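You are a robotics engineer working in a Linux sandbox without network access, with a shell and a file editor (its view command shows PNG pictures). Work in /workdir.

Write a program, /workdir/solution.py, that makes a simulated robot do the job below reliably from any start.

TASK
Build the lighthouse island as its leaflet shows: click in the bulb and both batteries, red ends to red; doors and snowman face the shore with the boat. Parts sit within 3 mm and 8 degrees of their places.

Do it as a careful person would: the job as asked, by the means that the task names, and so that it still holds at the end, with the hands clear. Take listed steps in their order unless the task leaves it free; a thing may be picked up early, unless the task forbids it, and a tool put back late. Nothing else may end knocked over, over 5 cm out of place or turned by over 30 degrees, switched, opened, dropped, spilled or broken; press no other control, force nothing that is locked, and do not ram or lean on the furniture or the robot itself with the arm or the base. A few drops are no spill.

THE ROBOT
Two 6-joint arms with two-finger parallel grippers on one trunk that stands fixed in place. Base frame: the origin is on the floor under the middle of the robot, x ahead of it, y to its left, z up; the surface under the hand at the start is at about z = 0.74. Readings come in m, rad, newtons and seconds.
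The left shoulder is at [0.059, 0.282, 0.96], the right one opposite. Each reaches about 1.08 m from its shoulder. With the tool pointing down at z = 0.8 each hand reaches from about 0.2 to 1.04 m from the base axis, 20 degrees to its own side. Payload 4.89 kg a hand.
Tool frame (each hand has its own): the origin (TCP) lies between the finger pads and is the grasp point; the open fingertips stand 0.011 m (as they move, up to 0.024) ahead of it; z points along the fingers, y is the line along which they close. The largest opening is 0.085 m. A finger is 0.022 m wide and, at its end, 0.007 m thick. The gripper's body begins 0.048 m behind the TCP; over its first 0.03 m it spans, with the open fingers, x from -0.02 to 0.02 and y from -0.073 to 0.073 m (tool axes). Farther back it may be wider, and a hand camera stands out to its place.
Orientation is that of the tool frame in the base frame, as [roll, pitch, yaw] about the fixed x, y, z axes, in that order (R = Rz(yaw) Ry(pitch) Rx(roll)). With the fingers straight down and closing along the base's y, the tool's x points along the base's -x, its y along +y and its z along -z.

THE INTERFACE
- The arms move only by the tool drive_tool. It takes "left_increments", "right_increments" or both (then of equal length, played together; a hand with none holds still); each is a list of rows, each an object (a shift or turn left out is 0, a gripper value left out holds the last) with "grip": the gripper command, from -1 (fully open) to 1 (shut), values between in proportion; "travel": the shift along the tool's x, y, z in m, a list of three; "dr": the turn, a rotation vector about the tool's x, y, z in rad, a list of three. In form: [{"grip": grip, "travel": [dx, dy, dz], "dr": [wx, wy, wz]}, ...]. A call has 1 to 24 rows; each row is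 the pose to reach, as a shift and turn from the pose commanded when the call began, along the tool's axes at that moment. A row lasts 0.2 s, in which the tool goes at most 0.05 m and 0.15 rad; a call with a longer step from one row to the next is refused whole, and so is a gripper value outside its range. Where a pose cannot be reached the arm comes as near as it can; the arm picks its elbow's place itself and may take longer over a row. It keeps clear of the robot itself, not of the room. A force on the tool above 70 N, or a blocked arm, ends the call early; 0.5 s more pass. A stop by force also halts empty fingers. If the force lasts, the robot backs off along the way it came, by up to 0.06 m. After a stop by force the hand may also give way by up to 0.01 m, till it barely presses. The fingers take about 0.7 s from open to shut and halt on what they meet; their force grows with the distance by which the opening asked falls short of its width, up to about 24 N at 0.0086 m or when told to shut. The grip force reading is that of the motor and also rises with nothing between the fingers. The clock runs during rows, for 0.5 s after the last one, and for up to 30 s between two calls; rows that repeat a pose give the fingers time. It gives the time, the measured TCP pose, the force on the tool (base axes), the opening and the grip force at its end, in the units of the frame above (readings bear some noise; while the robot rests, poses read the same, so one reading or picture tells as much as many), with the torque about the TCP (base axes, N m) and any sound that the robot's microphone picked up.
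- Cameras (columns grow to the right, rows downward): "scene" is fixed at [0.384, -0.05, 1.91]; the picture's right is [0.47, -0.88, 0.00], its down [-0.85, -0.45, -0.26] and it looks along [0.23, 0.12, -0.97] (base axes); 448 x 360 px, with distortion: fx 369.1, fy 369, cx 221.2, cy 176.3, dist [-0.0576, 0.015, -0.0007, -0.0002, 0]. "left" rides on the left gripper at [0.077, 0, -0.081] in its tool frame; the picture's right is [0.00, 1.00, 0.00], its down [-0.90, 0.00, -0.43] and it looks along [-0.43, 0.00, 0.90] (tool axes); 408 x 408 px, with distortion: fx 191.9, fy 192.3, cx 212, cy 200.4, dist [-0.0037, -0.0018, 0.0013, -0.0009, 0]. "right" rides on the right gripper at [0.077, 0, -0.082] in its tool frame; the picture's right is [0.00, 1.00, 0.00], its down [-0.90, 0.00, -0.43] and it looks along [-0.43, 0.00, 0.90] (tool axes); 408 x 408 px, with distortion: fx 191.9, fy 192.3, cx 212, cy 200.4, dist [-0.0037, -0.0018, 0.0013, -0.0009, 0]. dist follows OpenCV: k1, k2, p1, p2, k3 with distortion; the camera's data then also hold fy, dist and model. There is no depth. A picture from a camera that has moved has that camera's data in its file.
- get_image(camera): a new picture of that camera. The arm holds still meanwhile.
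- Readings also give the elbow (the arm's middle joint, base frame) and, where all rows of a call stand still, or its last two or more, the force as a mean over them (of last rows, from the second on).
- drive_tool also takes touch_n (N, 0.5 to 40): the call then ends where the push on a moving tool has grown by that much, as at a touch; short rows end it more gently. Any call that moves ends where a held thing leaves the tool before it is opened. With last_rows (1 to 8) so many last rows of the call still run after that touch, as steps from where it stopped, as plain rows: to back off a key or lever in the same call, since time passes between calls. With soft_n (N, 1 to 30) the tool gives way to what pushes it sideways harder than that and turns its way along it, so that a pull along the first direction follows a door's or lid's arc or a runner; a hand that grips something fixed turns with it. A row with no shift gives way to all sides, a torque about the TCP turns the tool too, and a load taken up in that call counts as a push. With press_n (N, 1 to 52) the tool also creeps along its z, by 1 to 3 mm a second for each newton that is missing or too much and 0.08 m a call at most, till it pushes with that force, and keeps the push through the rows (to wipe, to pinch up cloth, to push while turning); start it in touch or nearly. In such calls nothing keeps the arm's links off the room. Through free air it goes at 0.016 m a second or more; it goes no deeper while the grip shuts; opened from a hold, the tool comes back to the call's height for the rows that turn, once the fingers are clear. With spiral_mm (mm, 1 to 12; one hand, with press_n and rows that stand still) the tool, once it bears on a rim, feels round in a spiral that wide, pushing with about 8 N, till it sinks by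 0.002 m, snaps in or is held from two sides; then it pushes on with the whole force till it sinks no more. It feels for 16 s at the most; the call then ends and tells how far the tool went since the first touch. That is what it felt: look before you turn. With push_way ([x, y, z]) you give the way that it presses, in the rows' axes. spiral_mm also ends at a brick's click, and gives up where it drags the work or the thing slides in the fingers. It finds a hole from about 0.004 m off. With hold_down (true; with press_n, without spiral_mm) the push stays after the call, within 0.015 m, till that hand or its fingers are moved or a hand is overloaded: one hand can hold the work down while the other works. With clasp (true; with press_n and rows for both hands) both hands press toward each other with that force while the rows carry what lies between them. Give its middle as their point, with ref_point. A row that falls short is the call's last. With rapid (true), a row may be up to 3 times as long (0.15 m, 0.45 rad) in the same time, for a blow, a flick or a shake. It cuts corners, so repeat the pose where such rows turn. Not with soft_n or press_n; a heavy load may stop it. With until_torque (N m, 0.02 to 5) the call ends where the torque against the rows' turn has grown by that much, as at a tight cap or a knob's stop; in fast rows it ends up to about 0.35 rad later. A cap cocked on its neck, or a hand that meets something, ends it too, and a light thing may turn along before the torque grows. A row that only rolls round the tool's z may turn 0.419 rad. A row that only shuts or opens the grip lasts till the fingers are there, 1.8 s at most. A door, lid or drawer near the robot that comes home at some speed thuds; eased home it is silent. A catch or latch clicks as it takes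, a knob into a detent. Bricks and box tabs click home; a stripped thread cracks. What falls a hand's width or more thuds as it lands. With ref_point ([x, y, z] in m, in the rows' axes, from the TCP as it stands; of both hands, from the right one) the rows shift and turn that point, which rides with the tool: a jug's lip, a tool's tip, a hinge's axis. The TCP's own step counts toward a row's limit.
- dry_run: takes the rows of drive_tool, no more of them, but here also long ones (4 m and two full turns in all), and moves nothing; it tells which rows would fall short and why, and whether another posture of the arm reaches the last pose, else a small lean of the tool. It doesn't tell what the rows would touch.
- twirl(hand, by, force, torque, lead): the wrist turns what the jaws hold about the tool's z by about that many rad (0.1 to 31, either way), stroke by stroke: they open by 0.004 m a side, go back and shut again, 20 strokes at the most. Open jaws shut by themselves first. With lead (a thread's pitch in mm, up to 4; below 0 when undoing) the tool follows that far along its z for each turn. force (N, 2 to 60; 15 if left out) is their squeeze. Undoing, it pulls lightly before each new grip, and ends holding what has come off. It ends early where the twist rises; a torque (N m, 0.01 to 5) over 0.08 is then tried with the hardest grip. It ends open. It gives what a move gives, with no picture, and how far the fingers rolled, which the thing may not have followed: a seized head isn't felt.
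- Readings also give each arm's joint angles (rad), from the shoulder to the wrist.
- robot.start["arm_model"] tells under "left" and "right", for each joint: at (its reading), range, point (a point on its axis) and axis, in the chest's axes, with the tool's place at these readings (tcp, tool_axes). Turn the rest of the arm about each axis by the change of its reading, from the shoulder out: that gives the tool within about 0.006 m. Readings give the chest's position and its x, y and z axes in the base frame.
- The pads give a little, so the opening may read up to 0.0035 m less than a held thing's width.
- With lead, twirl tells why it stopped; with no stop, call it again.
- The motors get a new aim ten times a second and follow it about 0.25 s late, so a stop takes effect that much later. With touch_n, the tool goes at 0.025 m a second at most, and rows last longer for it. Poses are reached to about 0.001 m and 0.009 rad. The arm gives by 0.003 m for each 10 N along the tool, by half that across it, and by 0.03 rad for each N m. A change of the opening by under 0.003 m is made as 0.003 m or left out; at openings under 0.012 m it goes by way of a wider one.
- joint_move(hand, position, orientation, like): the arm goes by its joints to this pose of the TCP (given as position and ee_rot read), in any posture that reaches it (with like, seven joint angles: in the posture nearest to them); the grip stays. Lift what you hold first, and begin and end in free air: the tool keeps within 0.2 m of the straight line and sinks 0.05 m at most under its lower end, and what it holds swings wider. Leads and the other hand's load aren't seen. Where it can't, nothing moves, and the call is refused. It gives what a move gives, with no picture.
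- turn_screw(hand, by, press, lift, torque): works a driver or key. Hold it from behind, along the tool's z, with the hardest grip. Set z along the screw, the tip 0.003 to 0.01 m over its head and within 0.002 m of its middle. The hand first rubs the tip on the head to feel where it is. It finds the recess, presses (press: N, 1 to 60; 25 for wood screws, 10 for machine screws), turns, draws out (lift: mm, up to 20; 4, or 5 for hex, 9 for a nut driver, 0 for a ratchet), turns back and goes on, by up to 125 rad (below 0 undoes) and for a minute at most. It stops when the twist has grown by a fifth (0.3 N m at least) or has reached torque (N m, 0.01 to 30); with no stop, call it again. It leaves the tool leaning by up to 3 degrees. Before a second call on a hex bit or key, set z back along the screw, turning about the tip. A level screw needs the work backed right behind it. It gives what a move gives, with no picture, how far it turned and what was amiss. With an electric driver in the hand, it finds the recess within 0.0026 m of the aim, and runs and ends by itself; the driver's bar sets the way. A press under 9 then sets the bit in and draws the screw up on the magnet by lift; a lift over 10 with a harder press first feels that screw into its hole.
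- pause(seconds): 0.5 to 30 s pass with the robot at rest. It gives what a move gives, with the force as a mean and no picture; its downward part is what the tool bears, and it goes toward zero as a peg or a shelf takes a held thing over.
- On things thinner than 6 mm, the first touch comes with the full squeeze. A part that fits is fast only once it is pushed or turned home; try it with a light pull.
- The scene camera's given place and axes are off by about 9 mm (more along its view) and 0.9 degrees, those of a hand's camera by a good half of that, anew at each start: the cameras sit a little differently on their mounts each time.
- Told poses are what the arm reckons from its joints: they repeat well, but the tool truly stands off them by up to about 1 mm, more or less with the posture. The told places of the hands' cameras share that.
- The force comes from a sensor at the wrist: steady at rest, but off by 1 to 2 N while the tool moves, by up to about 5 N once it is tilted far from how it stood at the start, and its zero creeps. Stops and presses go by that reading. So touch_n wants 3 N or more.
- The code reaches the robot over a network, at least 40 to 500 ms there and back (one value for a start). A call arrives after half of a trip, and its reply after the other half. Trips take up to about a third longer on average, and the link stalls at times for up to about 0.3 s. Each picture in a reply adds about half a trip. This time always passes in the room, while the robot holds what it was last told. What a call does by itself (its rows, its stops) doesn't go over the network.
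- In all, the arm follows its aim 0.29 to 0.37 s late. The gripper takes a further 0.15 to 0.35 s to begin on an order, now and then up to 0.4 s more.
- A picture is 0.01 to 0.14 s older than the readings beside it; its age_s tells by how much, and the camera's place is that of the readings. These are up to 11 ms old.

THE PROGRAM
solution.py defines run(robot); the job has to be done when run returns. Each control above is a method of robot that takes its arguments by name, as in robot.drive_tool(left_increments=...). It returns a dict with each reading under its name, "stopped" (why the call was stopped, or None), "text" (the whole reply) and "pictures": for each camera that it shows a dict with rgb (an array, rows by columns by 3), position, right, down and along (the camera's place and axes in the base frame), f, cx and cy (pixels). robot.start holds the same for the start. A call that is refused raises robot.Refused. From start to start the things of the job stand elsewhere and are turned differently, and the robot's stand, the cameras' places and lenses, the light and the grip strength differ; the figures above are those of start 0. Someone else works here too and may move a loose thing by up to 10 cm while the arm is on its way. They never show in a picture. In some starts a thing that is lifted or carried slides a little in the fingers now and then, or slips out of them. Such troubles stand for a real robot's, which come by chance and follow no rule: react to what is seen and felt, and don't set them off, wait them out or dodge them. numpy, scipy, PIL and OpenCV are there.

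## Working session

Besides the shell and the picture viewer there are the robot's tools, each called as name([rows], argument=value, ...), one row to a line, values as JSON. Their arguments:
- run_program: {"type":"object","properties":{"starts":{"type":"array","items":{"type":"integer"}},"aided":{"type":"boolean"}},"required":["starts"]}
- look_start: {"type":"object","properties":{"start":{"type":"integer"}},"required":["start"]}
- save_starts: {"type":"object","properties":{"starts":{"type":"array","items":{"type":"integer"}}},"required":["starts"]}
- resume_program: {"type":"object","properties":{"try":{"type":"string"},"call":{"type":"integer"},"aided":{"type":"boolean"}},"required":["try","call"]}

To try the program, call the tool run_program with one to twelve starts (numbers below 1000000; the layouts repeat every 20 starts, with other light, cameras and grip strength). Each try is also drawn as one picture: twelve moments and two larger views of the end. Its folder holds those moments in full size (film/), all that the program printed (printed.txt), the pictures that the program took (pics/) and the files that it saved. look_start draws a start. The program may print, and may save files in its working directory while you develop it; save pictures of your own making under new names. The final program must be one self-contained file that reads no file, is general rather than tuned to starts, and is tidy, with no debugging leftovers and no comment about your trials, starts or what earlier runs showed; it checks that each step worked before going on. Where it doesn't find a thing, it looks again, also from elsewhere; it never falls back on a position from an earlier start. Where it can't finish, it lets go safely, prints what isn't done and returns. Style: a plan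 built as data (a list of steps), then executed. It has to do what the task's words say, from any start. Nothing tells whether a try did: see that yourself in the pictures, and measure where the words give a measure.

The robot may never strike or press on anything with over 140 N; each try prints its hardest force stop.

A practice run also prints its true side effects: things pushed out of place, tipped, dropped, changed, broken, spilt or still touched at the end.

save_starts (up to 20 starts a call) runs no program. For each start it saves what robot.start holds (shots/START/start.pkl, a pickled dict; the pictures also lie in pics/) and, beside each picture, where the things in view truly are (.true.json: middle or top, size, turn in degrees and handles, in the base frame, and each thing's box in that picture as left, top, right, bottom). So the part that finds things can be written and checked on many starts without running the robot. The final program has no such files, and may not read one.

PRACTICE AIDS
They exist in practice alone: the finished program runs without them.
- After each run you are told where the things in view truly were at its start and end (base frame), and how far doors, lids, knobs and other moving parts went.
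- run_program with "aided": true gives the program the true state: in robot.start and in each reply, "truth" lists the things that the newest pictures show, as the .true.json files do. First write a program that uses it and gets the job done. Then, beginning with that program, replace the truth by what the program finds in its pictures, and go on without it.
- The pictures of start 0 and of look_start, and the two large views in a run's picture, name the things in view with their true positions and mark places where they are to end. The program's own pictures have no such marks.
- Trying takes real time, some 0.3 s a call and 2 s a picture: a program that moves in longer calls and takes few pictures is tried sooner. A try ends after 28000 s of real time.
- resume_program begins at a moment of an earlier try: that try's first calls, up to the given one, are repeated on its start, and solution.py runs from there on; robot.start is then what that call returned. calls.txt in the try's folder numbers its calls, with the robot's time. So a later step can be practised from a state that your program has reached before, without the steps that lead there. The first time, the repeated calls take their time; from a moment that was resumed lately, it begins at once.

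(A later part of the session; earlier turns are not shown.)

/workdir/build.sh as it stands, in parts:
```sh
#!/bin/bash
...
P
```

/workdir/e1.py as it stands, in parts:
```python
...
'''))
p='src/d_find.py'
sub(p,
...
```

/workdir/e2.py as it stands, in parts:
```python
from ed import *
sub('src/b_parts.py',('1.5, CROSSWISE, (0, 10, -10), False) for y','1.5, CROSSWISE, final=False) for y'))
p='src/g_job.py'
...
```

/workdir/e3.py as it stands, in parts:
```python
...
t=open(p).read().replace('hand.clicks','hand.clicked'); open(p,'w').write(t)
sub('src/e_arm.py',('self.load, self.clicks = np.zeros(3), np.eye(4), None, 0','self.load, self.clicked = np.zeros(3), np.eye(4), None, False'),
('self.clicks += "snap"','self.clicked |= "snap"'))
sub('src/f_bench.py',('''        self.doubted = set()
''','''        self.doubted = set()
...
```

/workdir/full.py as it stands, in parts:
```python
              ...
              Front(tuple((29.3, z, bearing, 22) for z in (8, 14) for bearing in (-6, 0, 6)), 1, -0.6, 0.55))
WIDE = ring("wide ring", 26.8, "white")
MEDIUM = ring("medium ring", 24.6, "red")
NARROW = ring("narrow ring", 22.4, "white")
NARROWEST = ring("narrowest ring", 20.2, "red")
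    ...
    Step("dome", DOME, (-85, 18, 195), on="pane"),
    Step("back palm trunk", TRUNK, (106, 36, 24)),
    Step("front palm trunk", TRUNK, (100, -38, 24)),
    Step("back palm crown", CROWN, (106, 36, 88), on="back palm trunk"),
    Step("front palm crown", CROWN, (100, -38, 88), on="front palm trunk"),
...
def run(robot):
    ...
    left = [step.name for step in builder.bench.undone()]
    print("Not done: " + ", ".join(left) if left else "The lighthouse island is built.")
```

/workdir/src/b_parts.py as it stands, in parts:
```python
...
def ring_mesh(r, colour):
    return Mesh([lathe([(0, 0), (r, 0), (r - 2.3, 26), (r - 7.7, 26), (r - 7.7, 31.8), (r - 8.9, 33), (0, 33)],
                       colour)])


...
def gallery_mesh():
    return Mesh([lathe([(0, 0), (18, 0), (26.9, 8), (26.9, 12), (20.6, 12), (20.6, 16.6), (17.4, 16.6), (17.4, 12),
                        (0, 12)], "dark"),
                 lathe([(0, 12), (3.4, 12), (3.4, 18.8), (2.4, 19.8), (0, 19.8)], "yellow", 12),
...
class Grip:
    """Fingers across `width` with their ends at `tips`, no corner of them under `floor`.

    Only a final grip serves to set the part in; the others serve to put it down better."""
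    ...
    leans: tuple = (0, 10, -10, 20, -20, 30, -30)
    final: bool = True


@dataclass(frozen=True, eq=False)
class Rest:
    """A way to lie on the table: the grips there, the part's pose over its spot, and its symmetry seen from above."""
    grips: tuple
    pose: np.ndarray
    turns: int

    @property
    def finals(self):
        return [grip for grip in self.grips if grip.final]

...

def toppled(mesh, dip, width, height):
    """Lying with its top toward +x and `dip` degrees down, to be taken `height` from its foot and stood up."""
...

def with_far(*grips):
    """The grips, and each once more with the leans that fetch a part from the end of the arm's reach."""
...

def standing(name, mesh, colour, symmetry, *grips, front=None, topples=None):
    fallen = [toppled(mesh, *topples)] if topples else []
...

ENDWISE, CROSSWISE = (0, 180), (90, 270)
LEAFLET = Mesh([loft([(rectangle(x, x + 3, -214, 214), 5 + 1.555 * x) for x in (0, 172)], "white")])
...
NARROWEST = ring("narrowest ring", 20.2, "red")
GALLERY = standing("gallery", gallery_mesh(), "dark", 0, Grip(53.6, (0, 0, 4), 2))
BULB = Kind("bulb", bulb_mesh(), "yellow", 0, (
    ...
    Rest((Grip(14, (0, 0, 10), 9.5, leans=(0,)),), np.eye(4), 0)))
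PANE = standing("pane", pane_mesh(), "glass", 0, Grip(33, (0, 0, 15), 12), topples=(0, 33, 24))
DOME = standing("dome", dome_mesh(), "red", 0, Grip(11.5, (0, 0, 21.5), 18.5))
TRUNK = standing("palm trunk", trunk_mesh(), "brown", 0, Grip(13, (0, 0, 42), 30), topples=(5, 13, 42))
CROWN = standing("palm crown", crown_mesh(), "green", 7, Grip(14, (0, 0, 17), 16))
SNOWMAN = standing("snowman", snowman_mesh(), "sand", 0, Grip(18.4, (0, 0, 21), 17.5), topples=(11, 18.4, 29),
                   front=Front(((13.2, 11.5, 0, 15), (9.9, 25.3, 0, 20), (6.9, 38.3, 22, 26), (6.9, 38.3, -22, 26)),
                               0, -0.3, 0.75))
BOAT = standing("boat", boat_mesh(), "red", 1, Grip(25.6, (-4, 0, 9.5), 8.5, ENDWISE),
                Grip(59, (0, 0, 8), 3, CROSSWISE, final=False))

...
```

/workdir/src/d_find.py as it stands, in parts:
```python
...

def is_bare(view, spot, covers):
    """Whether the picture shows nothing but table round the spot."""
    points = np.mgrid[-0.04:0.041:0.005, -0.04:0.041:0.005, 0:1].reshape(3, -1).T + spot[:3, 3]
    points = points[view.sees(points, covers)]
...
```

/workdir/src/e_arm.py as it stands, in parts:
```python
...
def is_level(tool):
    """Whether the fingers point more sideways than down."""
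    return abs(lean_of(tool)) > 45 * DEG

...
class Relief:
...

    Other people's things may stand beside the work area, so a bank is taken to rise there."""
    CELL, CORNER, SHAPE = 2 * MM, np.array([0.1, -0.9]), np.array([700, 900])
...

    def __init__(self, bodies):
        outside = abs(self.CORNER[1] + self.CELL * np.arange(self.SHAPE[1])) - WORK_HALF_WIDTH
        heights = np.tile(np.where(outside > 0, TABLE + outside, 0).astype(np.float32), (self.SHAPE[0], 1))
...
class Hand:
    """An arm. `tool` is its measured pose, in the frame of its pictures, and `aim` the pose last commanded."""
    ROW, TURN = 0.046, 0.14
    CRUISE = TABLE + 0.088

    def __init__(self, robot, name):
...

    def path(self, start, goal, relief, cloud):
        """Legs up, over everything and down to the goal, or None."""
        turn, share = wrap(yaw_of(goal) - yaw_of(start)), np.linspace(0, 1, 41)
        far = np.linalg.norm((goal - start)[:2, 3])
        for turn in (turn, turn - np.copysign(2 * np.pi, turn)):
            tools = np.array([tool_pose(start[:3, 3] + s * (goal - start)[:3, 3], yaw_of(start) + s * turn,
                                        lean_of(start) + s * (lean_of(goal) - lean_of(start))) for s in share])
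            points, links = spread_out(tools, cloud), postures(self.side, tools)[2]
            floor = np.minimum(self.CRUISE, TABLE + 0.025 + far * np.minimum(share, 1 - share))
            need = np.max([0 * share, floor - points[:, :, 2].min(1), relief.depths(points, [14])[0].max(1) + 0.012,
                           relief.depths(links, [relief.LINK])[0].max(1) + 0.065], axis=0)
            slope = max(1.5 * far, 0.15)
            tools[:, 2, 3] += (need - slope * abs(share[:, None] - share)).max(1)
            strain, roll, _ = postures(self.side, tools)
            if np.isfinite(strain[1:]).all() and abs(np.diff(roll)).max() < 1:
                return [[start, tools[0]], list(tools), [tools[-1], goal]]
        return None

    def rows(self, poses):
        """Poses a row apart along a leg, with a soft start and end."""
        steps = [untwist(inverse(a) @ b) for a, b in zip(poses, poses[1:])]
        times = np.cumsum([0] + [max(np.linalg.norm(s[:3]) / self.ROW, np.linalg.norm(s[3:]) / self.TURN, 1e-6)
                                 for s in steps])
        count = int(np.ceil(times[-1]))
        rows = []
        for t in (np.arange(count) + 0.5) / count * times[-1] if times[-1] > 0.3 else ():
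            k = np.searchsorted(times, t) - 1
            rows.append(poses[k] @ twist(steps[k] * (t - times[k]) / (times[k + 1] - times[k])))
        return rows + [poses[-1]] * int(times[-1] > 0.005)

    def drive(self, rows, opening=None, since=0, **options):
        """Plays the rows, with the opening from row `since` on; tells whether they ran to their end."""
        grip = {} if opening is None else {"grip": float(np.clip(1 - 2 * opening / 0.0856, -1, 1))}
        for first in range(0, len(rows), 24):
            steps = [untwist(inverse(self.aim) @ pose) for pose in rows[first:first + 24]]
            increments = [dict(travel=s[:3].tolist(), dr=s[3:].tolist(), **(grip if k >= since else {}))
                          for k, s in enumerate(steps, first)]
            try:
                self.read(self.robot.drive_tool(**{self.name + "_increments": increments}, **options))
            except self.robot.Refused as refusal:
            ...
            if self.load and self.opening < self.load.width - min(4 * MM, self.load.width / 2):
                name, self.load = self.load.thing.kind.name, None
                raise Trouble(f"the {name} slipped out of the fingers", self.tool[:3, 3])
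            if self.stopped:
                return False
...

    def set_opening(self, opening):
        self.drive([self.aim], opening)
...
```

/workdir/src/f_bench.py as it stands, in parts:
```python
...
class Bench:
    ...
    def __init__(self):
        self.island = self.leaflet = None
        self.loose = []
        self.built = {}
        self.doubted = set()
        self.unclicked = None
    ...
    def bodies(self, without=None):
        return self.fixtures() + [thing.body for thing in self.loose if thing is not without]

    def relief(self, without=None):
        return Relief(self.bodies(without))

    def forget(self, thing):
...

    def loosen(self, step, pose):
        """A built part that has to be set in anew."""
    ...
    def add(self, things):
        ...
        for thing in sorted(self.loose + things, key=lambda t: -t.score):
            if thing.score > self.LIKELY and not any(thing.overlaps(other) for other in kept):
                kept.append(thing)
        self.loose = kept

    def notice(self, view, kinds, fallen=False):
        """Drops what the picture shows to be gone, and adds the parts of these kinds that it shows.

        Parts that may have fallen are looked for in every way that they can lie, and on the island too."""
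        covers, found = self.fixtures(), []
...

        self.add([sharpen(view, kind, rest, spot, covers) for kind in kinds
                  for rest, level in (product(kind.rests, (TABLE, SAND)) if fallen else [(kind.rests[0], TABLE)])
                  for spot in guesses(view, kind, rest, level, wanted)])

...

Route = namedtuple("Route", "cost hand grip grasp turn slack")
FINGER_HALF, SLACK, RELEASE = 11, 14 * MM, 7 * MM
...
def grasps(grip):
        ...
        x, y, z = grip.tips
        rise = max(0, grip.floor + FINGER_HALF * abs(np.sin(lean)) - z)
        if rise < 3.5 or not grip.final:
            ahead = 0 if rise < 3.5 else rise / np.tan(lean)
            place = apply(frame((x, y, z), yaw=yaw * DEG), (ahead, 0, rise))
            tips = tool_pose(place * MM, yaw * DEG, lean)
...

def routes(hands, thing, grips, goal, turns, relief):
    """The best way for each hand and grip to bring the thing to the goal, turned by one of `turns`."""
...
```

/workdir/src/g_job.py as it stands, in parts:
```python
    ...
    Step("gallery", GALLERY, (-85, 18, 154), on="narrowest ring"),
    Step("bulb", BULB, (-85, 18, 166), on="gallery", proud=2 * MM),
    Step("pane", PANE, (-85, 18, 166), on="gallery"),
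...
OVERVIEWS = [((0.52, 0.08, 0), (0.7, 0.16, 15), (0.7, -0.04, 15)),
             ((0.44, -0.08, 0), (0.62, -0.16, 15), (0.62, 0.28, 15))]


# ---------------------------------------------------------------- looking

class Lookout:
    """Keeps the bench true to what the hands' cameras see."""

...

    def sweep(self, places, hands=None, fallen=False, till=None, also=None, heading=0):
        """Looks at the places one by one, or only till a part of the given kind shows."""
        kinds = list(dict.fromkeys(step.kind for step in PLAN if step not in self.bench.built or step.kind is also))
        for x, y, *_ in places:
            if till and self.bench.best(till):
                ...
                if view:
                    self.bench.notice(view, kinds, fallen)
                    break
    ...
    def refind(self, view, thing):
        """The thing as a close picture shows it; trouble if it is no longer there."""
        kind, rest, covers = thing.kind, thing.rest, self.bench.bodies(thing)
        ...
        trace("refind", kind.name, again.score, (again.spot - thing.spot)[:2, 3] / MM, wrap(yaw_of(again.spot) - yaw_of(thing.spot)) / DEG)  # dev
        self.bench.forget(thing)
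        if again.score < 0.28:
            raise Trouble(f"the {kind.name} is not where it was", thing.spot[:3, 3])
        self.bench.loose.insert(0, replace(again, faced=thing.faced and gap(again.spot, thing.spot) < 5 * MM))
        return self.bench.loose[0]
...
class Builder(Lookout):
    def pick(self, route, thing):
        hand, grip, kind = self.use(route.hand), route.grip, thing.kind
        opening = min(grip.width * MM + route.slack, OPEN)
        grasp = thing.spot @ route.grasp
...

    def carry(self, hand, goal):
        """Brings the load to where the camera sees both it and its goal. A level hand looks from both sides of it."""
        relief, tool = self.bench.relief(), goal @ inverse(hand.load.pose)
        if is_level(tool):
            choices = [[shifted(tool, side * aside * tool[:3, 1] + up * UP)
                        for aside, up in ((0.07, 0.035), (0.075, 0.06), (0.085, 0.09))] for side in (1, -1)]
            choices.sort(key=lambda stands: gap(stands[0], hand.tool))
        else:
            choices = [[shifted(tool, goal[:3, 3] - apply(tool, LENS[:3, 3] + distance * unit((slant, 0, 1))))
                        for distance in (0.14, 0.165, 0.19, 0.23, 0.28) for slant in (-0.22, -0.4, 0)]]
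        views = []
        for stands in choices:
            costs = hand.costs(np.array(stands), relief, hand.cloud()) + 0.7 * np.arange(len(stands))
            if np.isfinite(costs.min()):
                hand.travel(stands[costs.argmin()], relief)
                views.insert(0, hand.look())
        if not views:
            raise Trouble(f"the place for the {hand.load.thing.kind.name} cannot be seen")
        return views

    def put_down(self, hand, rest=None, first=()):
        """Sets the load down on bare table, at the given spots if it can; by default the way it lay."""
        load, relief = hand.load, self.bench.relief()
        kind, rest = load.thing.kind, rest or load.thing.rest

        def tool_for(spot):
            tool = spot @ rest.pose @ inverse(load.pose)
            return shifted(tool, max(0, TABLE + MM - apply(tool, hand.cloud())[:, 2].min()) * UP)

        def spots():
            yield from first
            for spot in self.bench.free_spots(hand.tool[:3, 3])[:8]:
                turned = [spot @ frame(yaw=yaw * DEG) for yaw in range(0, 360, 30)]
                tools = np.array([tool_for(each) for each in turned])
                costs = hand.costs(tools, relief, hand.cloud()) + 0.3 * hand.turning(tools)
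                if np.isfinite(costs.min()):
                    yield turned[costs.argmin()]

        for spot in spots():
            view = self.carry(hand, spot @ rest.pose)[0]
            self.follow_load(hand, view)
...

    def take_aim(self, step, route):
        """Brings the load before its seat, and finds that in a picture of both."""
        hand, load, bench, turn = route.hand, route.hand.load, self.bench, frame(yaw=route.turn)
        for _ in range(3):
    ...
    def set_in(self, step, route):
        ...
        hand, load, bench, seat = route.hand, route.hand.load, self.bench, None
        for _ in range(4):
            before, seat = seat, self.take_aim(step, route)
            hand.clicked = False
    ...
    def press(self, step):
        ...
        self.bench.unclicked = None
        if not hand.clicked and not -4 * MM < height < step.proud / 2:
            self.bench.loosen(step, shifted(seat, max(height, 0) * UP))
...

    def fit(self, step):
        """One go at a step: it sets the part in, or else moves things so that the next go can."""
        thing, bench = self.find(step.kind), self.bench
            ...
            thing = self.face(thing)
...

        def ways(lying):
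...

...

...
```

View /workdir/v/a.png

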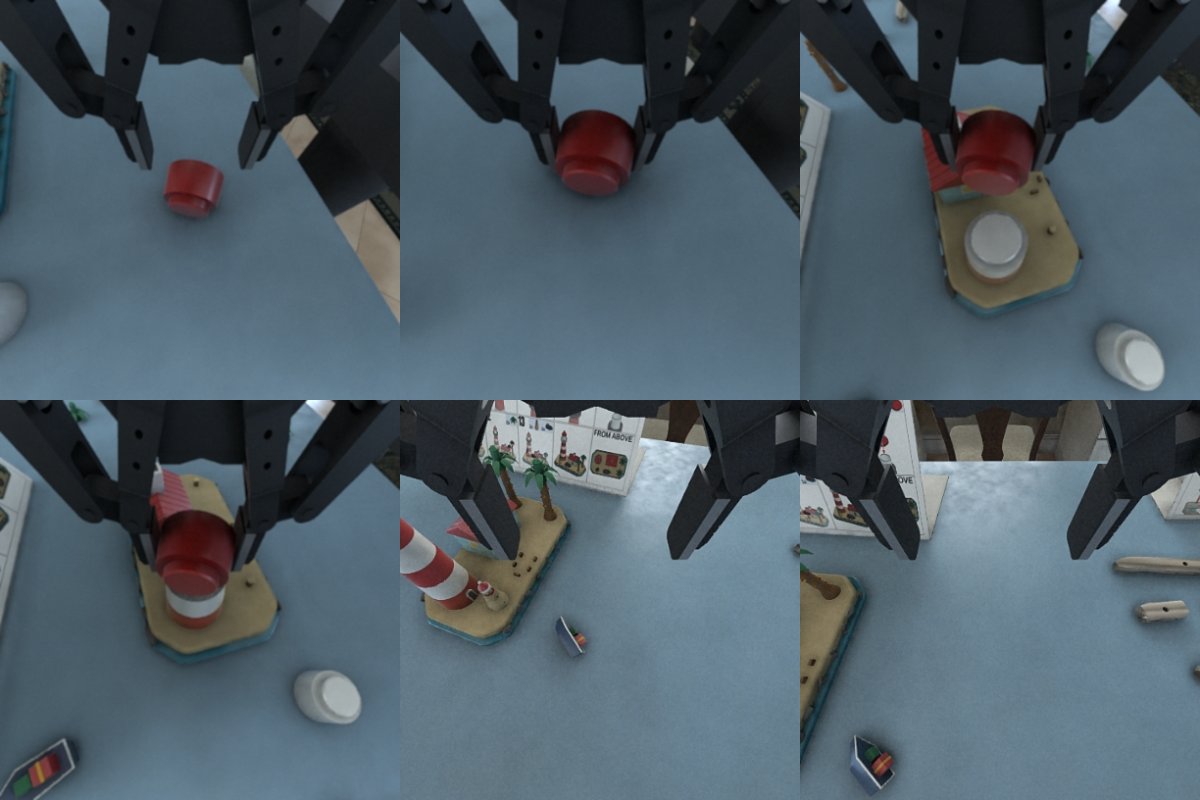

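```bash
cd /workdir && rm -rf src_v2 && cp -r src src_v2 && cat > e4.py <<'E'
from ed import *
B='src/b_parts.py'
sub(B,('''    return Mesh([lathe([(0, 0), (r, 0), (r - 2.3, 26), (r - 7.7, 26), (r - 7.7, 31.8), (r - 8.9, 33), (0, 33)],
                       colour)])''','''    return Mesh([lathe([(0, 7.5), (r - 5, 7.5), (r - 5, 0), (r, 0), (r - 2.3, 26), (r - 7.7, 26), (r - 7.7, 31.8),
                        (r - 8.9, 33), (0, 33)], colour)])'''),
('''    return Mesh([lathe([(0, 0), (18, 0), (26.9, 8), (26.9, 12), (20.6, 12), (20.6, 16.6), (17.4, 16.6), (17.4, 12),
                        (0, 12)], "dark"),''','''    return Mesh([lathe([(0, 7.5), (13, 7.5), (13, 0), (18, 0), (26.9, 8), (26.9, 12), (20.6, 12), (20.6, 16.6),
                        (17.4, 16.6), (17.4, 12), (0, 12)], "dark"),'''),
('''    """Fingers across `width` with their ends at `tips`, no corner of them under `floor`.
''','''    """Fingers across `width` with their ends at `tips` or `past` beyond, no corner of them under `floor`.
'''),
('''    final: bool = True

''','''    final: bool = True
    past: float = 0

'''),
('''    """A way to lie on the table: the grips there, the part's pose over its spot, and its symmetry seen from above."""
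    grips: tuple
    pose: np.ndarray
    turns: int
''','''    """A way to lie on the table: the grips there, the part's pose over its spot, and its symmetry seen from above.

    A part that has fallen over is let go in one of the `onward` poses, which are more upright, the best first."""
    grips: tuple
    pose: np.ndarray
    turns: int
    onward: tuple = ()
'''))
between(B,'def toppled(','def with_far','''def tilted(mesh, tilt, spin):
    """The pose over its spot of a part that is turned by `spin` and has its top tilted toward +x."""
    pose = twist((0, 0, 0, 0, tilt * DEG, 0)) @ frame(yaw=spin * DEG)
    x, _, z = apply(pose, mesh.points).T
    return shifted(pose, (-(x.min() + x.max()) / 2, 0, -z.min()))


def fallen_rest(mesh, tilt, onward, width, height, spin=0):
    """A fallen part is taken across `width`, at `height` from its foot, and turned about the closing line."""
    pose = tilted(mesh, tilt, spin)
    grip = Grip(width, tuple(apply(pose, height * MM * UP) / MM), 1.2, ENDWISE,
                (0, 15, -15, 30, -30, 40, -42, -52, -60), False, 6)
    return Rest((grip,), pose, int(tilt < 180), tuple(shifted(tilted(mesh, t, spin), 4 * MM * UP) for t in onward))


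''')
between(B,'def standing(','ENDWISE, CROSSWISE','''def standing(name, mesh, colour, symmetry, *grips, front=None, falls=()):
    rests = Rest(with_far(*grips), np.eye(4), symmetry), *(fallen_rest(mesh, *fall) for fall in falls)
    return Kind(name, mesh, colour, symmetry, rests, front)


def ring(name, r, colour, front=None):
    tilts = [(95, (0, 15, 30)), (180, (95, 85))] + [(132, (30, 95))] * (r < 21)
    return standing(name, ring_mesh(r, colour), colour, 0, Grip(2 * r - 1.8, (0, 0, 8), 3), front=front,
                    falls=[(*tilt, 2 * r - 1.8, 14) for tilt in tilts])


''')
sub(B,('Grip(53.6, (0, 0, 4), 2))','Grip(53.6, (0, 0, 4), 2), falls=[(180, (55, 70), 53.6, 10)])'),
('topples=(0, 33, 24))','falls=[(90, (0, 12), 33, 22)])'),
('Grip(11.5, (0, 0, 21.5), 18.5))','Grip(11.5, (0, 0, 21.5), 18.5), falls=[(124, (15, 30), 39.5, 9)])'),
('topples=(5, 13, 42))','falls=[(95, (0, 8), 13, 42)])'),
('''Grip(18.4, (0, 0, 21), 17.5), topples=(11, 18.4, 29),
''','''Grip(18.4, (0, 0, 21), 17.5),
                   falls=[(100, (0, 10), 18.4, 29)],
'''),
('''                Grip(59, (0, 0, 8), 3, CROSSWISE, final=False))''','''                Grip(59, (0, 0, 8), 3, CROSSWISE, final=False),
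                falls=[(*tilt, 60, 12, spin) for tilt in ((72, (0, 15)), (120, (15, 72))) for spin in (90, -90)])'''))

A='src/e_arm.py'
sub(A,('''    """Whether the fingers point more sideways than down."""
    return abs(lean_of(tool)) > 45 * DEG''','''    """Whether the fingers point sideways."""
    return abs(lean_of(tool)) > 70 * DEG'''),
('''    Other people's things may stand beside the work area, so a bank is taken to rise there."""''',
'''    It is `complete` if it has all the parts. Other people's things may stand beside the work area,
    so a bank is taken to rise there."""'''),
('''    def __init__(self, bodies):
        outside''','''    def __init__(self, bodies, complete):
        self.complete = complete
        outside'''),
('''    ROW, TURN = 0.046, 0.14
    CRUISE = TABLE + 0.088
''','''    ROW, LOADED_ROW, TURN = 0.046, 0.03, 0.14
    CRUISE, LOW = TABLE + 0.088, TABLE + 0.03
'''))
between(A,'    def path(','        times = np.cumsum','''    def path(self, start, goal, relief, cloud):
        """Legs up, over everything and down to the goal, or None.

        Where all things are known, a load is led round them and kept low, so that it cannot fall far."""
        turn, share = wrap(yaw_of(goal) - yaw_of(start)), np.linspace(0, 1, 41)
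        way, ends = (goal - start)[:3, 3], np.zeros(len(share))
        far = np.linalg.norm(way[:2])
        places = start[:3, 3] + np.outer(share, way)
        if self.load and relief.complete:
            bows, floor, slope = (0, 0.12, -0.12, 0.25, -0.25), self.LOW, max(1.1 * far, 0.1)
            ends[[0, -1]] = places[[0, -1], 2] - places[:, 2].min()
            places[:, 2] = places[:, 2].min()
        else:
            bows, slope = (0,), max(1.5 * far, 0.15)
            floor = np.minimum(self.CRUISE, TABLE + 0.025 + far * np.minimum(share, 1 - share))
        for turn in (turn, turn - np.copysign(2 * np.pi, turn)):
            found = []
            for bow in bows:
                aside = np.outer(bow * np.sin(np.pi * share), np.cross(UP, way))
                tools = np.array([tool_pose(place, yaw_of(start) + s * turn, (1 - s) * lean_of(start) + s * lean_of(goal))
                                  for place, s in zip(places + aside, share)])
                points, links = spread_out(tools, cloud), postures(self.side, tools)[2]
                need = np.max([ends, floor - points[:, :, 2].min(1), relief.depths(points, [14])[0].max(1) + 0.012,
                               relief.depths(links, [relief.LINK])[0].max(1) + 0.065], axis=0)
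                lift = (need - slope * abs(share[:, None] - share)).max(1)
                tools[:, 2, 3] += lift
                strain, roll, _ = postures(self.side, tools)
                if np.isfinite(strain[1:]).all() and abs(np.diff(roll)).max() < 1:
                    found.append((lift.mean() + 0.03 * abs(bow), tools))
            if found:
                tools = min(found, key=lambda f: f[0])[1]
                return [[start, tools[0]], list(tools), [tools[-1], goal]]
        return None

    def rows(self, poses):
        """Poses a row apart along a leg, with a soft start and end."""
        steps = [untwist(inverse(a) @ b) for a, b in zip(poses, poses[1:])]
        stride = self.LOADED_ROW if self.load else self.ROW
''')
sub(A,('np.linalg.norm(s[:3]) / self.ROW,','np.linalg.norm(s[:3]) / stride,'),
('''                name, self.load = self.load.thing.kind.name, None
''','''                name, self.load = self.load.thing.kind.name, None
                self.withdraw()
'''),
('''    def set_opening(''','''    def withdraw(self):
        """Straight up, clear of what has left the fingers."""
        self.drive(self.line(shifted(self.aim, 0.055 * UP)))

    def set_opening('''))

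F='src/f_bench.py'
sub(F,('''        self.loose = []
''','''        self.loose = []
        self.mistaken = []
'''),
('''        return Relief(self.bodies(without))
''','''        return Relief(self.bodies(without), complete=sum(self.lacking(0).values()) <= 1)

    def lacking(self, score):
        """How many parts of each kind are neither built in nor seen so clearly."""
        needed = Counter(step.kind for step in PLAN if step not in self.built)
        return needed - Counter(thing.kind for thing in self.loose if thing.score > score)
'''),
('''    def loosen(''','''    def dismiss(self, thing):
        """Forgets a sighting that came to nothing; one like it counts again only if it is clear."""
        self.forget(thing)
        self.mistaken.append(thing)

    def loosen('''),
('''            if thing.score > self.LIKELY and not any(thing.overlaps(other) for other in kept):
''','''            suspect = any(other.rest is thing.rest and gap(other.spot, thing.spot) < 0.008 for other in self.mistaken)
            if thing.score > (self.SURE if suspect else self.LIKELY) and not any(map(thing.overlaps, kept)):
'''),
('''    def notice(self, view, kinds, fallen=False):
        """Drops what the picture shows to be gone, and adds the parts of these kinds that it shows.

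        Parts that may have fallen are looked for in every way that they can lie, and on the island too."""''',
'''    def notice(self, view, fallen=False, stray=None):
        """Drops what the picture shows to be gone, and adds the parts still needed, and the stray kind, that it shows.

        If parts may have fallen, the lacking ones are looked for in every way that they can lie, also on the island."""'''),
('''        self.add([sharpen(view, kind, rest, spot, covers) for kind in kinds
                  for rest, level in (product(kind.rests, (TABLE, SAND)) if fallen else [(kind.rests[0], TABLE)])
                  for spot in guesses(view, kind, rest, level, wanted)])''',
'''        kinds = dict.fromkeys(step.kind for step in PLAN if step not in self.built or step.kind is stray)
        lost = [*self.lacking(self.SURE), stray] if fallen else []
        self.add([sharpen(view, kind, rest, spot, covers) for kind in kinds
                  for rest, level in (product(kind.rests, (TABLE, SAND)) if kind in lost else [(kind.rests[0], TABLE)])
                  for spot in guesses(view, kind, rest, level, wanted)])'''),
('"cost hand grip grasp turn slack"','"cost hand thing grip grasp goal slack"'),
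('''        rise = max(0, grip.floor + FINGER_HALF * abs(np.sin(lean)) - z)
        if rise < 3.5 or not grip.final:
            ahead = 0 if rise < 3.5 else rise / np.tan(lean)
''','''        z -= grip.past * np.cos(lean)
        rise = max(0, grip.floor + FINGER_HALF * abs(np.sin(lean)) - z)
        if rise < 3.5 or not grip.final:
            ahead = grip.past * np.sin(lean) + (0 if rise < 3.5 else rise / np.tan(lean))
'''))
between(F,'def routes(',None,'''def routes(hands, thing, grips, goals, relief):
    """The best way for each hand and grip to bring the thing into one of the goal poses."""
    for hand, grip in product(hands if len(goals) else (), grips):
        taking = thing.spot @ grasps(grip)
        wide, narrow = (hand.costs(taking, relief, jaw_cloud(grip, slack)) for slack in (SLACK, RELEASE))
        first = np.minimum(wide, narrow + 3) + 3 * abs(lean_of(taking))
        first += postures(hand.side, frame(0.05 * UP) @ taking)[0] + 0.2 * hand.turning(taking)
        setting = np.array(goals)[:, None] @ inverse(thing.rest.pose) @ grasps(grip)
        goal, grasp = np.nonzero(np.isfinite(first) & (abs(setting[..., 2, 1]) < 0.02))
        if not len(goal):
            continue
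        setting = setting[goal, grasp]
        costs = first[grasp] + hand.costs(setting, relief, jaw_cloud(grip, RELEASE))
        costs += postures(hand.side, frame(0.04 * UP) @ setting)[0]
        costs += 0.3 * abs(postures(hand.side, setting)[1] - postures(hand.side, taking)[1][grasp])
        costs += 2 * max(0, -hand.side * thing.spot[1, 3]) + (0 if grip.final else 2 + 2 * lean_of(setting) ** 2)
        best, k = costs.argmin(), grasp[costs.argmin()]
        if np.isfinite(costs[best]):
            slack = SLACK if wide[k] < narrow[k] + 3 else RELEASE
            yield Route(costs[best], hand, thing, grip, grasps(grip)[k], goals[goal[best]], slack)


def rightings(hands, thing, spots, relief):
    """The ways to put a fallen thing down on one of the spots, as upright as can be."""
    spots = [spot @ frame(yaw=yaw) for spot in spots for yaw in DEGREES[::30]]
    turned = [replace(thing, spot=thing.spot @ frame(yaw=yaw)) for yaw in DEGREES[::360 if thing.rest.turns else 45]]
    for pose in thing.rest.onward:
        found = [route for each in turned for route in routes(hands, each, each.rest.grips, spots @ pose, relief)]
        if found:
            return found
    return []
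''')
E
python e4.py && grep -n "turn\b" src/g_job.py | head -30
```

```text
26:        return frame(np.array(self.at) * MM)
31:        return np.arange(count) * 2 * np.pi / count
85:        return hand
95:                return hand.look()
96:        return None
104:        return views
142:                    return True
144:        return False
155:        return score > 0.32 or self.recover_island() < 4 * MM
163:        for turn in (0, 30, -30, 60, -60, 180):
164:            island = find_island(views, [before[:3, 3]], yaw_of(before) + (turn + np.array([-10, 10])) * DEG)
174:        return gap(bench.island, before) + 0.1 * abs(wrap(yaw_of(bench.island) - yaw_of(before)))
181:                return
192:        return sorted([self.bench.island[:2, 3], *half_table(1), *half_table(-1), *NEAR_RIM],
201:        return self.bench.best(kind)
216:        return self.bench.loose[0]
234:            turn, clarity, in_view = find_front(view, kind, thing.pose, self.bench.bodies(thing))
236:            found = turn if clarity > kind.front.sure else found
237:            if clarity > 0.5 and not kind.symmetry and abs(wrap(turn - side)) > 25 * DEG:
238:                unseen[round(turn / DEG)] = 500
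243:        return thing
253:        return poses[np.argmax(scores)], max(scores)
259:            return bench.island @ step.seat if self.follow_island(views, covers) else None
265:                return None
269:        return frame(place + (step.at[2] - under.at[2]) * MM * UP, yaw=yaw_of(pose if under.kind.symmetry else seat))
310:            return True
318:            return True
323:        return best < len(sunk)
343:        return views
352:            return shifted(tool, max(0, TABLE + MM - apply(tool, hand.cloud())[:, 2].min()) * UP)
```

```bash
cd /workdir && cat > e5.py <<'E'
from ed import *
F='src/f_bench.py'
sub(F,('[thing.body for thing in self.loose if thing is not without]','[thing.body for thing in self.loose if not (without and thing.overlaps(without))]'))
D='src/d_find.py'
sub(D,('''def is_bare(view, spot, covers):
    """Whether the picture shows nothing but table round the spot."""
    points = np.mgrid[-0.04:0.041:0.005, -0.04:0.041:0.005, 0:1].reshape(3, -1).T + spot[:3, 3]''',
'''def is_bare(view, place, covers):
    """Whether the picture shows nothing but table round the place."""
    points = np.mgrid[-0.04:0.041:0.005, -0.04:0.041:0.005, 0:1].reshape(3, -1).T + (*place[:2], TABLE)'''))
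G='src/g_job.py'
sub(G,('proud=2 * MM),','proud=2 * MM, drop=2.4 * MM),'),
('''             ((0.44, -0.08, 0), (0.62, -0.16, 15), (0.62, 0.28, 15))]
''','''             ((0.44, -0.08, 0), (0.62, -0.16, 15), (0.62, 0.28, 15))]

# Lines of sight past the fingers and their load, in the tool frame, the best first: ahead, and for a level hand aside.
AHEAD = np.array([far * unit((slant, 0, 1)) for far in (0.14, 0.165, 0.19, 0.23, 0.28) for slant in (-0.22, -0.4, 0)])
ASIDE = np.array([far * unit((slant, aside * side, 1)) for far in (0.165, 0.19, 0.23)
                  for slant, aside in ((-0.85, 0.6), (-0.65, 0.45), (-0.4, 0.2)) for side in (1, -1)])
'''),
('till=None, also=None, heading=0):','till=None, stray=None, heading=0):'),
('''        kinds = list(dict.fromkeys(step.kind for step in PLAN if step not in self.bench.built or step.kind is also))
''',''),
('self.bench.notice(view, kinds, fallen)','self.bench.notice(view, fallen, stray)'),
('fallen=True, also=kind)','fallen=True, stray=kind)'),
('''trouble if it is no longer there."""''','''trouble if it is no longer there or lies another way."""'''),
('''        self.bench.forget(thing)
        if again.score < 0.28:
            raise Trouble(f"the {kind.name} is not where it was", thing.spot[:3, 3])
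''','''        others = [sharpen(view, kind, other, spot, covers) for other in kind.rests if again.score < 0.6
                  and other is not rest for spot in guesses(view, kind, other, thing.spot[2, 3], thing.spans)]
        trace("others", [(kind.rests.index(o.rest), round(float(o.score), 2)) for o in others]) if others else 0  # dev
        if again.score < max([0.28, *(other.score - 0.05 for other in others)]):
            self.bench.dismiss(thing)
            self.bench.add(others)
            raise Trouble(f"the {kind.name} is not as it was seen", thing.spot[:3, 3])
        self.bench.forget(thing)
'''),
('''    def pick(self, route, thing):
        hand, grip, kind = self.use(route.hand), route.grip, thing.kind
''','''    def pick(self, route):
        """Takes the part as a picture from over it shows it, and measures how it sits in the fingers."""
        hand, grip, thing, kind = self.use(route.hand), route.grip, route.thing, route.thing.kind
'''))
between(G,'    def carry(','    def take_aim(','''    def carry(self, hand, goal):
        """Brings the load to where the camera sees both it and its goal. A level hand looks from two places."""
        relief, tool, views = self.bench.relief(), goal @ inverse(hand.load.pose), []
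        sights = ASIDE if is_level(tool) else AHEAD
        stands = np.array([shifted(tool, goal[:3, 3] - target) for target in apply(tool, LENS[:3, 3] + sights)])
        costs = hand.costs(stands, relief, hand.cloud()) + np.linspace(0, 10, len(stands))
        while np.isfinite(costs.min()) and len(views) < 1 + is_level(tool):
            best = costs.argmin()
            hand.travel(stands[best], relief)
            views.insert(0, hand.look())
            angles = angle_between(sights, sights[best])
            costs += np.where(angles > 5 * DEG, -8 * angles, np.inf)
        if not views:
            raise Trouble(f"the place for the {hand.load.thing.kind.name} cannot be seen")
        return views

    def put_down(self, hand, *goals):
        """Sets the load down on bare table, in the goal pose if it can and else the way it lay, and looks at it."""
        load, relief = hand.load, self.bench.relief()
        kind, rest = load.thing.kind, load.thing.rest

        def tool_for(pose):
            tool = pose @ inverse(load.pose)
            return shifted(tool, max(0, TABLE + MM - apply(tool, hand.cloud())[:, 2].min()) * UP)

        def poses():
            yield from goals
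            for spot in self.bench.free_spots(hand.tool[:3, 3])[:8]:
                turned = [spot @ frame(yaw=yaw) @ rest.pose for yaw in DEGREES[::30]]
                tools = np.array([tool_for(each) for each in turned])
                costs = hand.costs(tools, relief, hand.cloud()) + 0.3 * hand.turning(tools)
                if np.isfinite(costs.min()):
                    yield turned[costs.argmin()]

        for pose in poses():
            view, place = self.carry(hand, pose)[0], apply(pose, kind.mesh.middle)
            self.follow_load(hand, view)
            if is_bare(view, place, [(kind.mesh, view.tool @ load.pose)]):
                hand.approach(shifted(tool_for(pose), 0.025 * UP), relief)
                hand.lower(shifted(tool_for(pose), -0.007 * UP), gently=True)
                trace("put down", kind.name, place[:2], (hand.tool - tool_for(pose))[2, 3] / MM, lean_of(hand.tool) / DEG, hand.force)  # dev
                hand.look()  # dev
                hand.let_go(SLACK)
                hand.withdraw()
                spot = pose @ inverse(rest.pose)
                if spot[2, 2] > 0.999:
                    self.bench.add([Thing(kind, rest, spot, 0.4)])
                self.sweep([place], fallen=True)
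                return
        raise Trouble(f"there is no room to put the {kind.name} down")

    def restage(self, thing, suits):
        """Moves the thing to a free spot, turned so that it suits; tells whether it could."""
        relief = self.bench.relief(thing)
        for spot in self.bench.free_spots(thing.spot[:3, 3])[:8]:
            turned = [replace(thing, spot=spot @ frame(yaw=yaw)) for yaw in DEGREES[::30]]
            found = list(routes(self.hands, thing, thing.rest.grips, [t.pose for t in turned if suits(t)], relief))
            if found:
                route = min(found, key=lambda r: r.cost)
                trace("restage", thing.kind.name, route.hand.name, route.cost, spot[:2, 3])  # dev
                self.pick(route)
                self.put_down(route.hand, route.goal)
                return True
        return False

''')
sub(G,('''    def take_aim(self, step, route):''','''    def take_aim(self, step, route, turn):'''),
('hand, load, bench, turn = route.hand, route.hand.load, self.bench, frame(yaw=route.turn)','hand, load, bench = route.hand, route.hand.load, self.bench'),
('''        for _ in range(4):
            before, seat = seat, self.take_aim(step, route)''','''        turn = frame(yaw=yaw_of(route.goal) - yaw_of(bench.island))
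        for _ in range(4):
            before, seat = seat, self.take_aim(step, route, turn)'''),
('''        if not hand.clicked and not -4 * MM < height < step.proud / 2:''','''        if not hand.clicked:'''),
('max(goes.values(), default=0) < 12','max(goes.values(), default=0) < 16'))
between(G,'    def fit(','    def check(','''    def fit(self, step):
        """One go at a step: it sets the part in, or else stands it up or moves things so that the next go can."""
        thing, bench = self.find(step.kind), self.bench
        trace("thing", step.kind.rests.index(thing.rest), thing.spot[:3, 3], thing.score)  # dev
        unfaced = step.kind.front and not thing.faced and not thing.rest.onward
        if unfaced:
            thing = self.face(thing)
            unfaced = not thing.faced
        relief, seat = bench.relief(thing), shifted(bench.island @ step.seat, step.proud * UP)
        goals = [seat @ frame(yaw=turn) for turn in step.turns if not unfaced]

        def ways(lying):
            if lying.rest.onward:
                return rightings(self.hands, lying, spots, relief)
            return list(routes(self.hands, lying, lying.rest.finals, goals, relief))

        spots = bench.free_spots(thing.spot[:3, 3])[:3] if thing.rest.onward else []
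        route = min(ways(thing), key=lambda r: r.cost + 0.5 * (r.hand is not self.active), default=None)
        if route:
            trace("route", route.hand.name, route.cost, yaw_of(route.thing.spot @ route.grasp) / DEG, lean_of(route.grasp) / DEG, angle_between(route.goal[:3, 2], UP) / DEG, route.slack / MM)  # dev
            self.pick(route)
            if thing.rest.onward:
                self.put_down(route.hand, route.goal)
            else:
                self.set_in(step, route)
        elif not self.restage(thing, lambda lying: unfaced or ways(lying)):
            near = sorted((other for other in bench.loose if other is not thing), key=lambda t: gap(t.spot, thing.spot))
            if not any(gap(other.spot, thing.spot) < 0.1 and self.restage(other, bool) for other in near[:3]):
                bench.dismiss(thing)
                raise Trouble(f"the {step.kind.name} cannot be got at", thing.spot[:3, 3])

''')
E
python e5.py && ./build.sh && sed -i 's/list(routes(b.hands,th,th.rest.finals,shifted(B.island@st.seat,st.proud\*UP),st.turns,B.relief(th)))/list(routes(b.hands,th,th.rest.finals,[shifted(B.island@st.seat,st.proud*UP)@frame(yaw=t) for t in st.turns],B.relief(th)))/; s/g=B.island@st.seat@frame(yaw=r.turn)@inverse/g=r.goal@inverse/' t21.py && python t21.py | cut -c1-150 | head -8
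cat > t36.py <<'E'
from dev import *
from tr import truth
import time,sys
class RB:
    def __init__(s,n): s.start=pickle.load(open(f'shots/{n}/start.pkl','rb'))
s=3; b=Builder(RB(s)); T=truth(s); B=b.bench
for t in T:
    sp=frame((*t['centre'][:2],TABLE),yaw=t['yaw']*DEG)
    if t['name']=='island base': B.island=sp
    elif t['name'] in NAMES and 'ring' not in t['name']: k=NAMES[t['name']]; B.loose.append(Thing(k,k.rests[0],sp,1,True))
rel=B.relief(); spots=B.free_spots(np.array([.6,.3,TABLE]))[:3]
for k in (WIDEST,MEDIUM,NARROWEST,GALLERY,DOME,PANE,TRUNK,SNOWMAN,BOAT):
    for rest in k.rests[1:]:
        out=[]; t0=time.time()
        for yaw in range(0,360,45 if rest.turns else 360):
            R=rightings(b.hands,Thing(k,rest,spots[0]@frame(yaw=yaw*DEG),1),spots,rel)
            if not R: out.append('-'); continue
            r=min(R,key=lambda r:r.cost); out.append('%d>%d:%d'%(round(lean_of(r.grasp)/DEG),round(lean_of(r.goal@inverse(rest.pose)@r.grasp)/DEG),round(angle_between(r.goal[:3,2],UP)/DEG)))
        print(k.name,round(angle_between(rest.pose[:3,2],UP)/DEG),'%.1fs'%(time.time()-t0),*out)
print([s[:2,3] for s in spots])
E
python t36.py
```

```text
0 45 4.6s bulb l 4.7 y30 l-85 | snowman r 1.5 y120 l10 | boat r 3.1 y45 l-0
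1 0 5.4s bulb r 3.6 y-15 l-85 | snowman l 2.6 y-150 l-30 | boat r 2.7 y-0 l-0
2 -86 5.1s bulb r 4.9 y-41 l-85 | snowman l 1.1 y19 l10 | boat l 3.0 y-86 l-0
3 -90 5.0s bulb l 6.2 y60 l-85 | snowman r 1.7 y15 l10 | boat r 4.2 y90 l-0
4 16 4.6s bulb r 3.1 y-29 l-85 | snowman l 2.4 y-14 l-20 | boat r 3.0 y16 l-0
5 -19 5.7s bulb r 4.6 y71 l-85 | snowman l 2.6 y-49 l-20 | boat r 3.1 y161 l-0
6 -5 4.5s bulb l 7.2 y40 l-85 | snowman l 2.0 y100 l10 | boat r 3.9 y-5 l-0
7 16 5.6s bulb l 3.6 y-89 l-85 | snowman r 1.2 y91 l10 | boat l 3.1 y16 l-0
widest ring 95 0.5s -60>35:0 -52>43:0 -52>43:0 30>-65:0 30>-65:0 40>-55:0 40>-55:0 -60>35:0
widest ring 180 0.5s -42>43:95
medium ring 95 0.5s -60>35:0 -52>43:0 -52>43:0 30>-65:0 30>-65:0 40>-55:0 40>-55:0 -60>35:0
medium ring 180 0.5s -42>43:95
narrowest ring 95 0.4s -60>35:0 -52>43:0 -52>43:0 30>-65:0 30>-65:0 40>-55:0 40>-55:0 -60>35:0
narrowest ring 180 0.5s -42>43:95
narrowest ring 132 0.4s -60>42:30 -60>42:30 -52>50:30 30>-72:30 30>-72:30 40>-62:30 40>-62:30 -60>42:30
gallery 180 0.4s -60>50:70
dome 124 0.3s -60>34:30 40>-69:15 40>-69:15 40>-69:15 40>-69:15 40>-69:15 40>-69:15 40>-69:15
pane 90 0.5s -52>38:0 -42>48:0 -42>48:0 30>-60:0 30>-60:0 40>-50:0 -42>48:0 -60>30:0
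palm trunk 95 0.5s -60>35:0 -52>43:0 -42>53:0 30>-65:0 30>-65:0 40>-55:0 -42>53:0 -60>35:0
snowman 100 0.4s -60>40:0 -52>48:0 -52>48:0 30>-70:0 30>-70:0 40>-60:0 40>-60:0 -60>40:0
boat 72 0.7s -30>42:0 -30>42:0 -30>42:0 15>-57:0 15>-57:0 30>-42:0 -30>42:0 -30>42:0
boat 72 0.7s -30>42:0 -30>42:0 -30>42:0 15>-57:0 15>-57:0 30>-42:0 -30>42:0 -30>42:0
boat 120 0.3s -60>45:15 -60>45:15 -60>45:15 40>-65:15 40>-65:15 40>-65:15 40>-65:15 -60>45:15
boat 120 0.3s -60>45:15 -60>45:15 -60>45:15 40>-65:15 40>-65:15 40>-65:15 40>-65:15 -60>45:15
[array([0.52, 0.3 ]), array([0.52, 0.38]), array([0.58, 0.34])]
```

```bash
cd /workdir && cat > dev_main.py <<'E'
import sys; sys.path.insert(0,'/workdir')
import full,numpy as np
from full import *
from devlog import *
MODE=open('/workdir/mode.txt').read().split()
TESTS=[('widest ring',95),('wide ring',150),('medium ring',150),('narrow ring',95),('narrowest ring',130),('gallery',130),('dome',110),('pane',85),
       ('back palm trunk',80),('snowman',85),('boat',75),('back palm crown',120),('roof',100)]
def tumble(b,name,tilt,rng):
    step=STEPS[name]; kind=step.kind; B=b.bench; thing=B.best(kind); relief=B.relief(thing)
    if thing is None or thing.rest.onward: return
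    spots=B.free_spots(np.array([0.55,thing.spot[1,3]*0.6,TABLE]))[:2]; spin=90 if kind in(BOAT,ROOF) else 0
    for t in range(tilt,60,-10):
      for h in (0.005,0.015,0.03,0.045):
        goals=[s@frame((0,0,h),yaw=y)@tilted(kind.mesh,t,spin) for s in spots for y in rng.permutation(DEGREES[::30])[:6]]
        R=list(routes(b.hands,thing,thing.rest.grips,goals,relief))
        if R: break
      if R: break
    else: trace('TUMBLE none',name); return
    r=min(R,key=lambda r:r.cost); b.pick(r); hand=r.hand; tool=r.goal@inverse(hand.load.pose)
    hand.travel(tool,B.relief()); trace('TUMBLE',name,t,h,r.goal[:2,3]); hand.let_go(0.03); hand.withdraw()
    b.sweep([r.goal[:3,3]],fallen=True)
    for go in range(6):
        b.mark(step)
        try:
            if b.active.load: b.put_down(b.active)
            if kind in B.lacking(0):
                for p in b.places()[:3]:
                    if kind in B.lacking(0): b.sweep([p],fallen=True)
            if kind in B.lacking(0): trace('RESULT lost',name); return
            B.loose.sort(key=lambda t:not t.rest.onward); thing=B.best(kind)
            if not thing.rest.onward: trace('RESULT upright',name,go,thing.spot[:2,3],thing.score); return
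            b.fit(step)
        except Trouble as e:
            trace('TROUBLE',e)
            if e.place is not None and not b.active.load: b.sweep([e.place],fallen=True)
    trace('RESULT gave up',name)
def run(robot):
    robot=Logged(robot); states={}; last=[None]
    full.print=lambda *a: (full.trace('PRINT',*a), print(*a) if str(a[0]).startswith(('Not done','The light')) else None)
    def mark(b,step):
        states.setdefault(step.name,(len(robot.log)-1,dump(b))); states['@%d'%(len(robot.log)-1)]=(len(robot.log)-1,dump(b)) if step is last[0] else None
        if step is not last[0]: full.trace('==',step.name,len(robot.log)-1)
        last[0]=step
    aim=full.Builder.take_aim
    rng=np.random.default_rng(int(robot.start['pictures']['left']['rgb'].sum()))
    todo=set(rng.choice([s.name for s in full.PLAN],int(MODE[1]),replace=False))
    def dropping(b,step,route,turn):
        if step.name in todo:
            todo.remove(step.name); h=route.hand; relief=b.bench.relief()
            tool=route.goal@full.inverse(h.load.pose)
            legs=h.path(h.aim,full.shifted(tool,0.05*full.UP),relief,h.cloud())
            if legs:
                rows=[h.rows(l) for l in legs]; n=len(rows[0]); rows=rows[0]+rows[1]
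                k=max(n,int(n+(len(rows)-n)*rng.uniform(0.0,1.0))-3)
                full.trace('DROP',step.name,rows[k][:3,3])
                load,h.load=h.load,None
                if k>20: h.drive(rows[:k-8]); rows=rows[k-8:]; k=8
                h.drive(rows[:k+4],min(load.width+0.008,full.OPEN),k); h.load=load
                h.set_opening(0)
        return aim(b,step,route,turn)
    full.Builder.mark=mark; full.Builder.take_aim=dropping
    try:
        if MODE[0]=='tumble':
            b=robot.builder=Builder(robot); b.survey()
            for k in rng.permutation(len(TESTS))[:int(MODE[2])]:
                b.mark(STEPS[TESTS[k][0]])
                try: tumble(b,*TESTS[k],rng)
                except Trouble as e:
                    trace('TROUBLE!',e)
                    if b.active.load: b.put_down(b.active)
        else: full.run(robot)
        states['end']=(len(robot.log)-1,dump(robot.builder))
    except Exception as e:
        print(repr(e)); full.trace(traceback.format_exc())
    finally: robot.save(states={k:v for k,v in states.items() if v}); full.Builder.take_aim=aim
E
cp dev_main.py solution.py; echo "tumble 0 8" > mode.txt; ./build.sh; python -c "import solution"
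```

```text
(no output)
```

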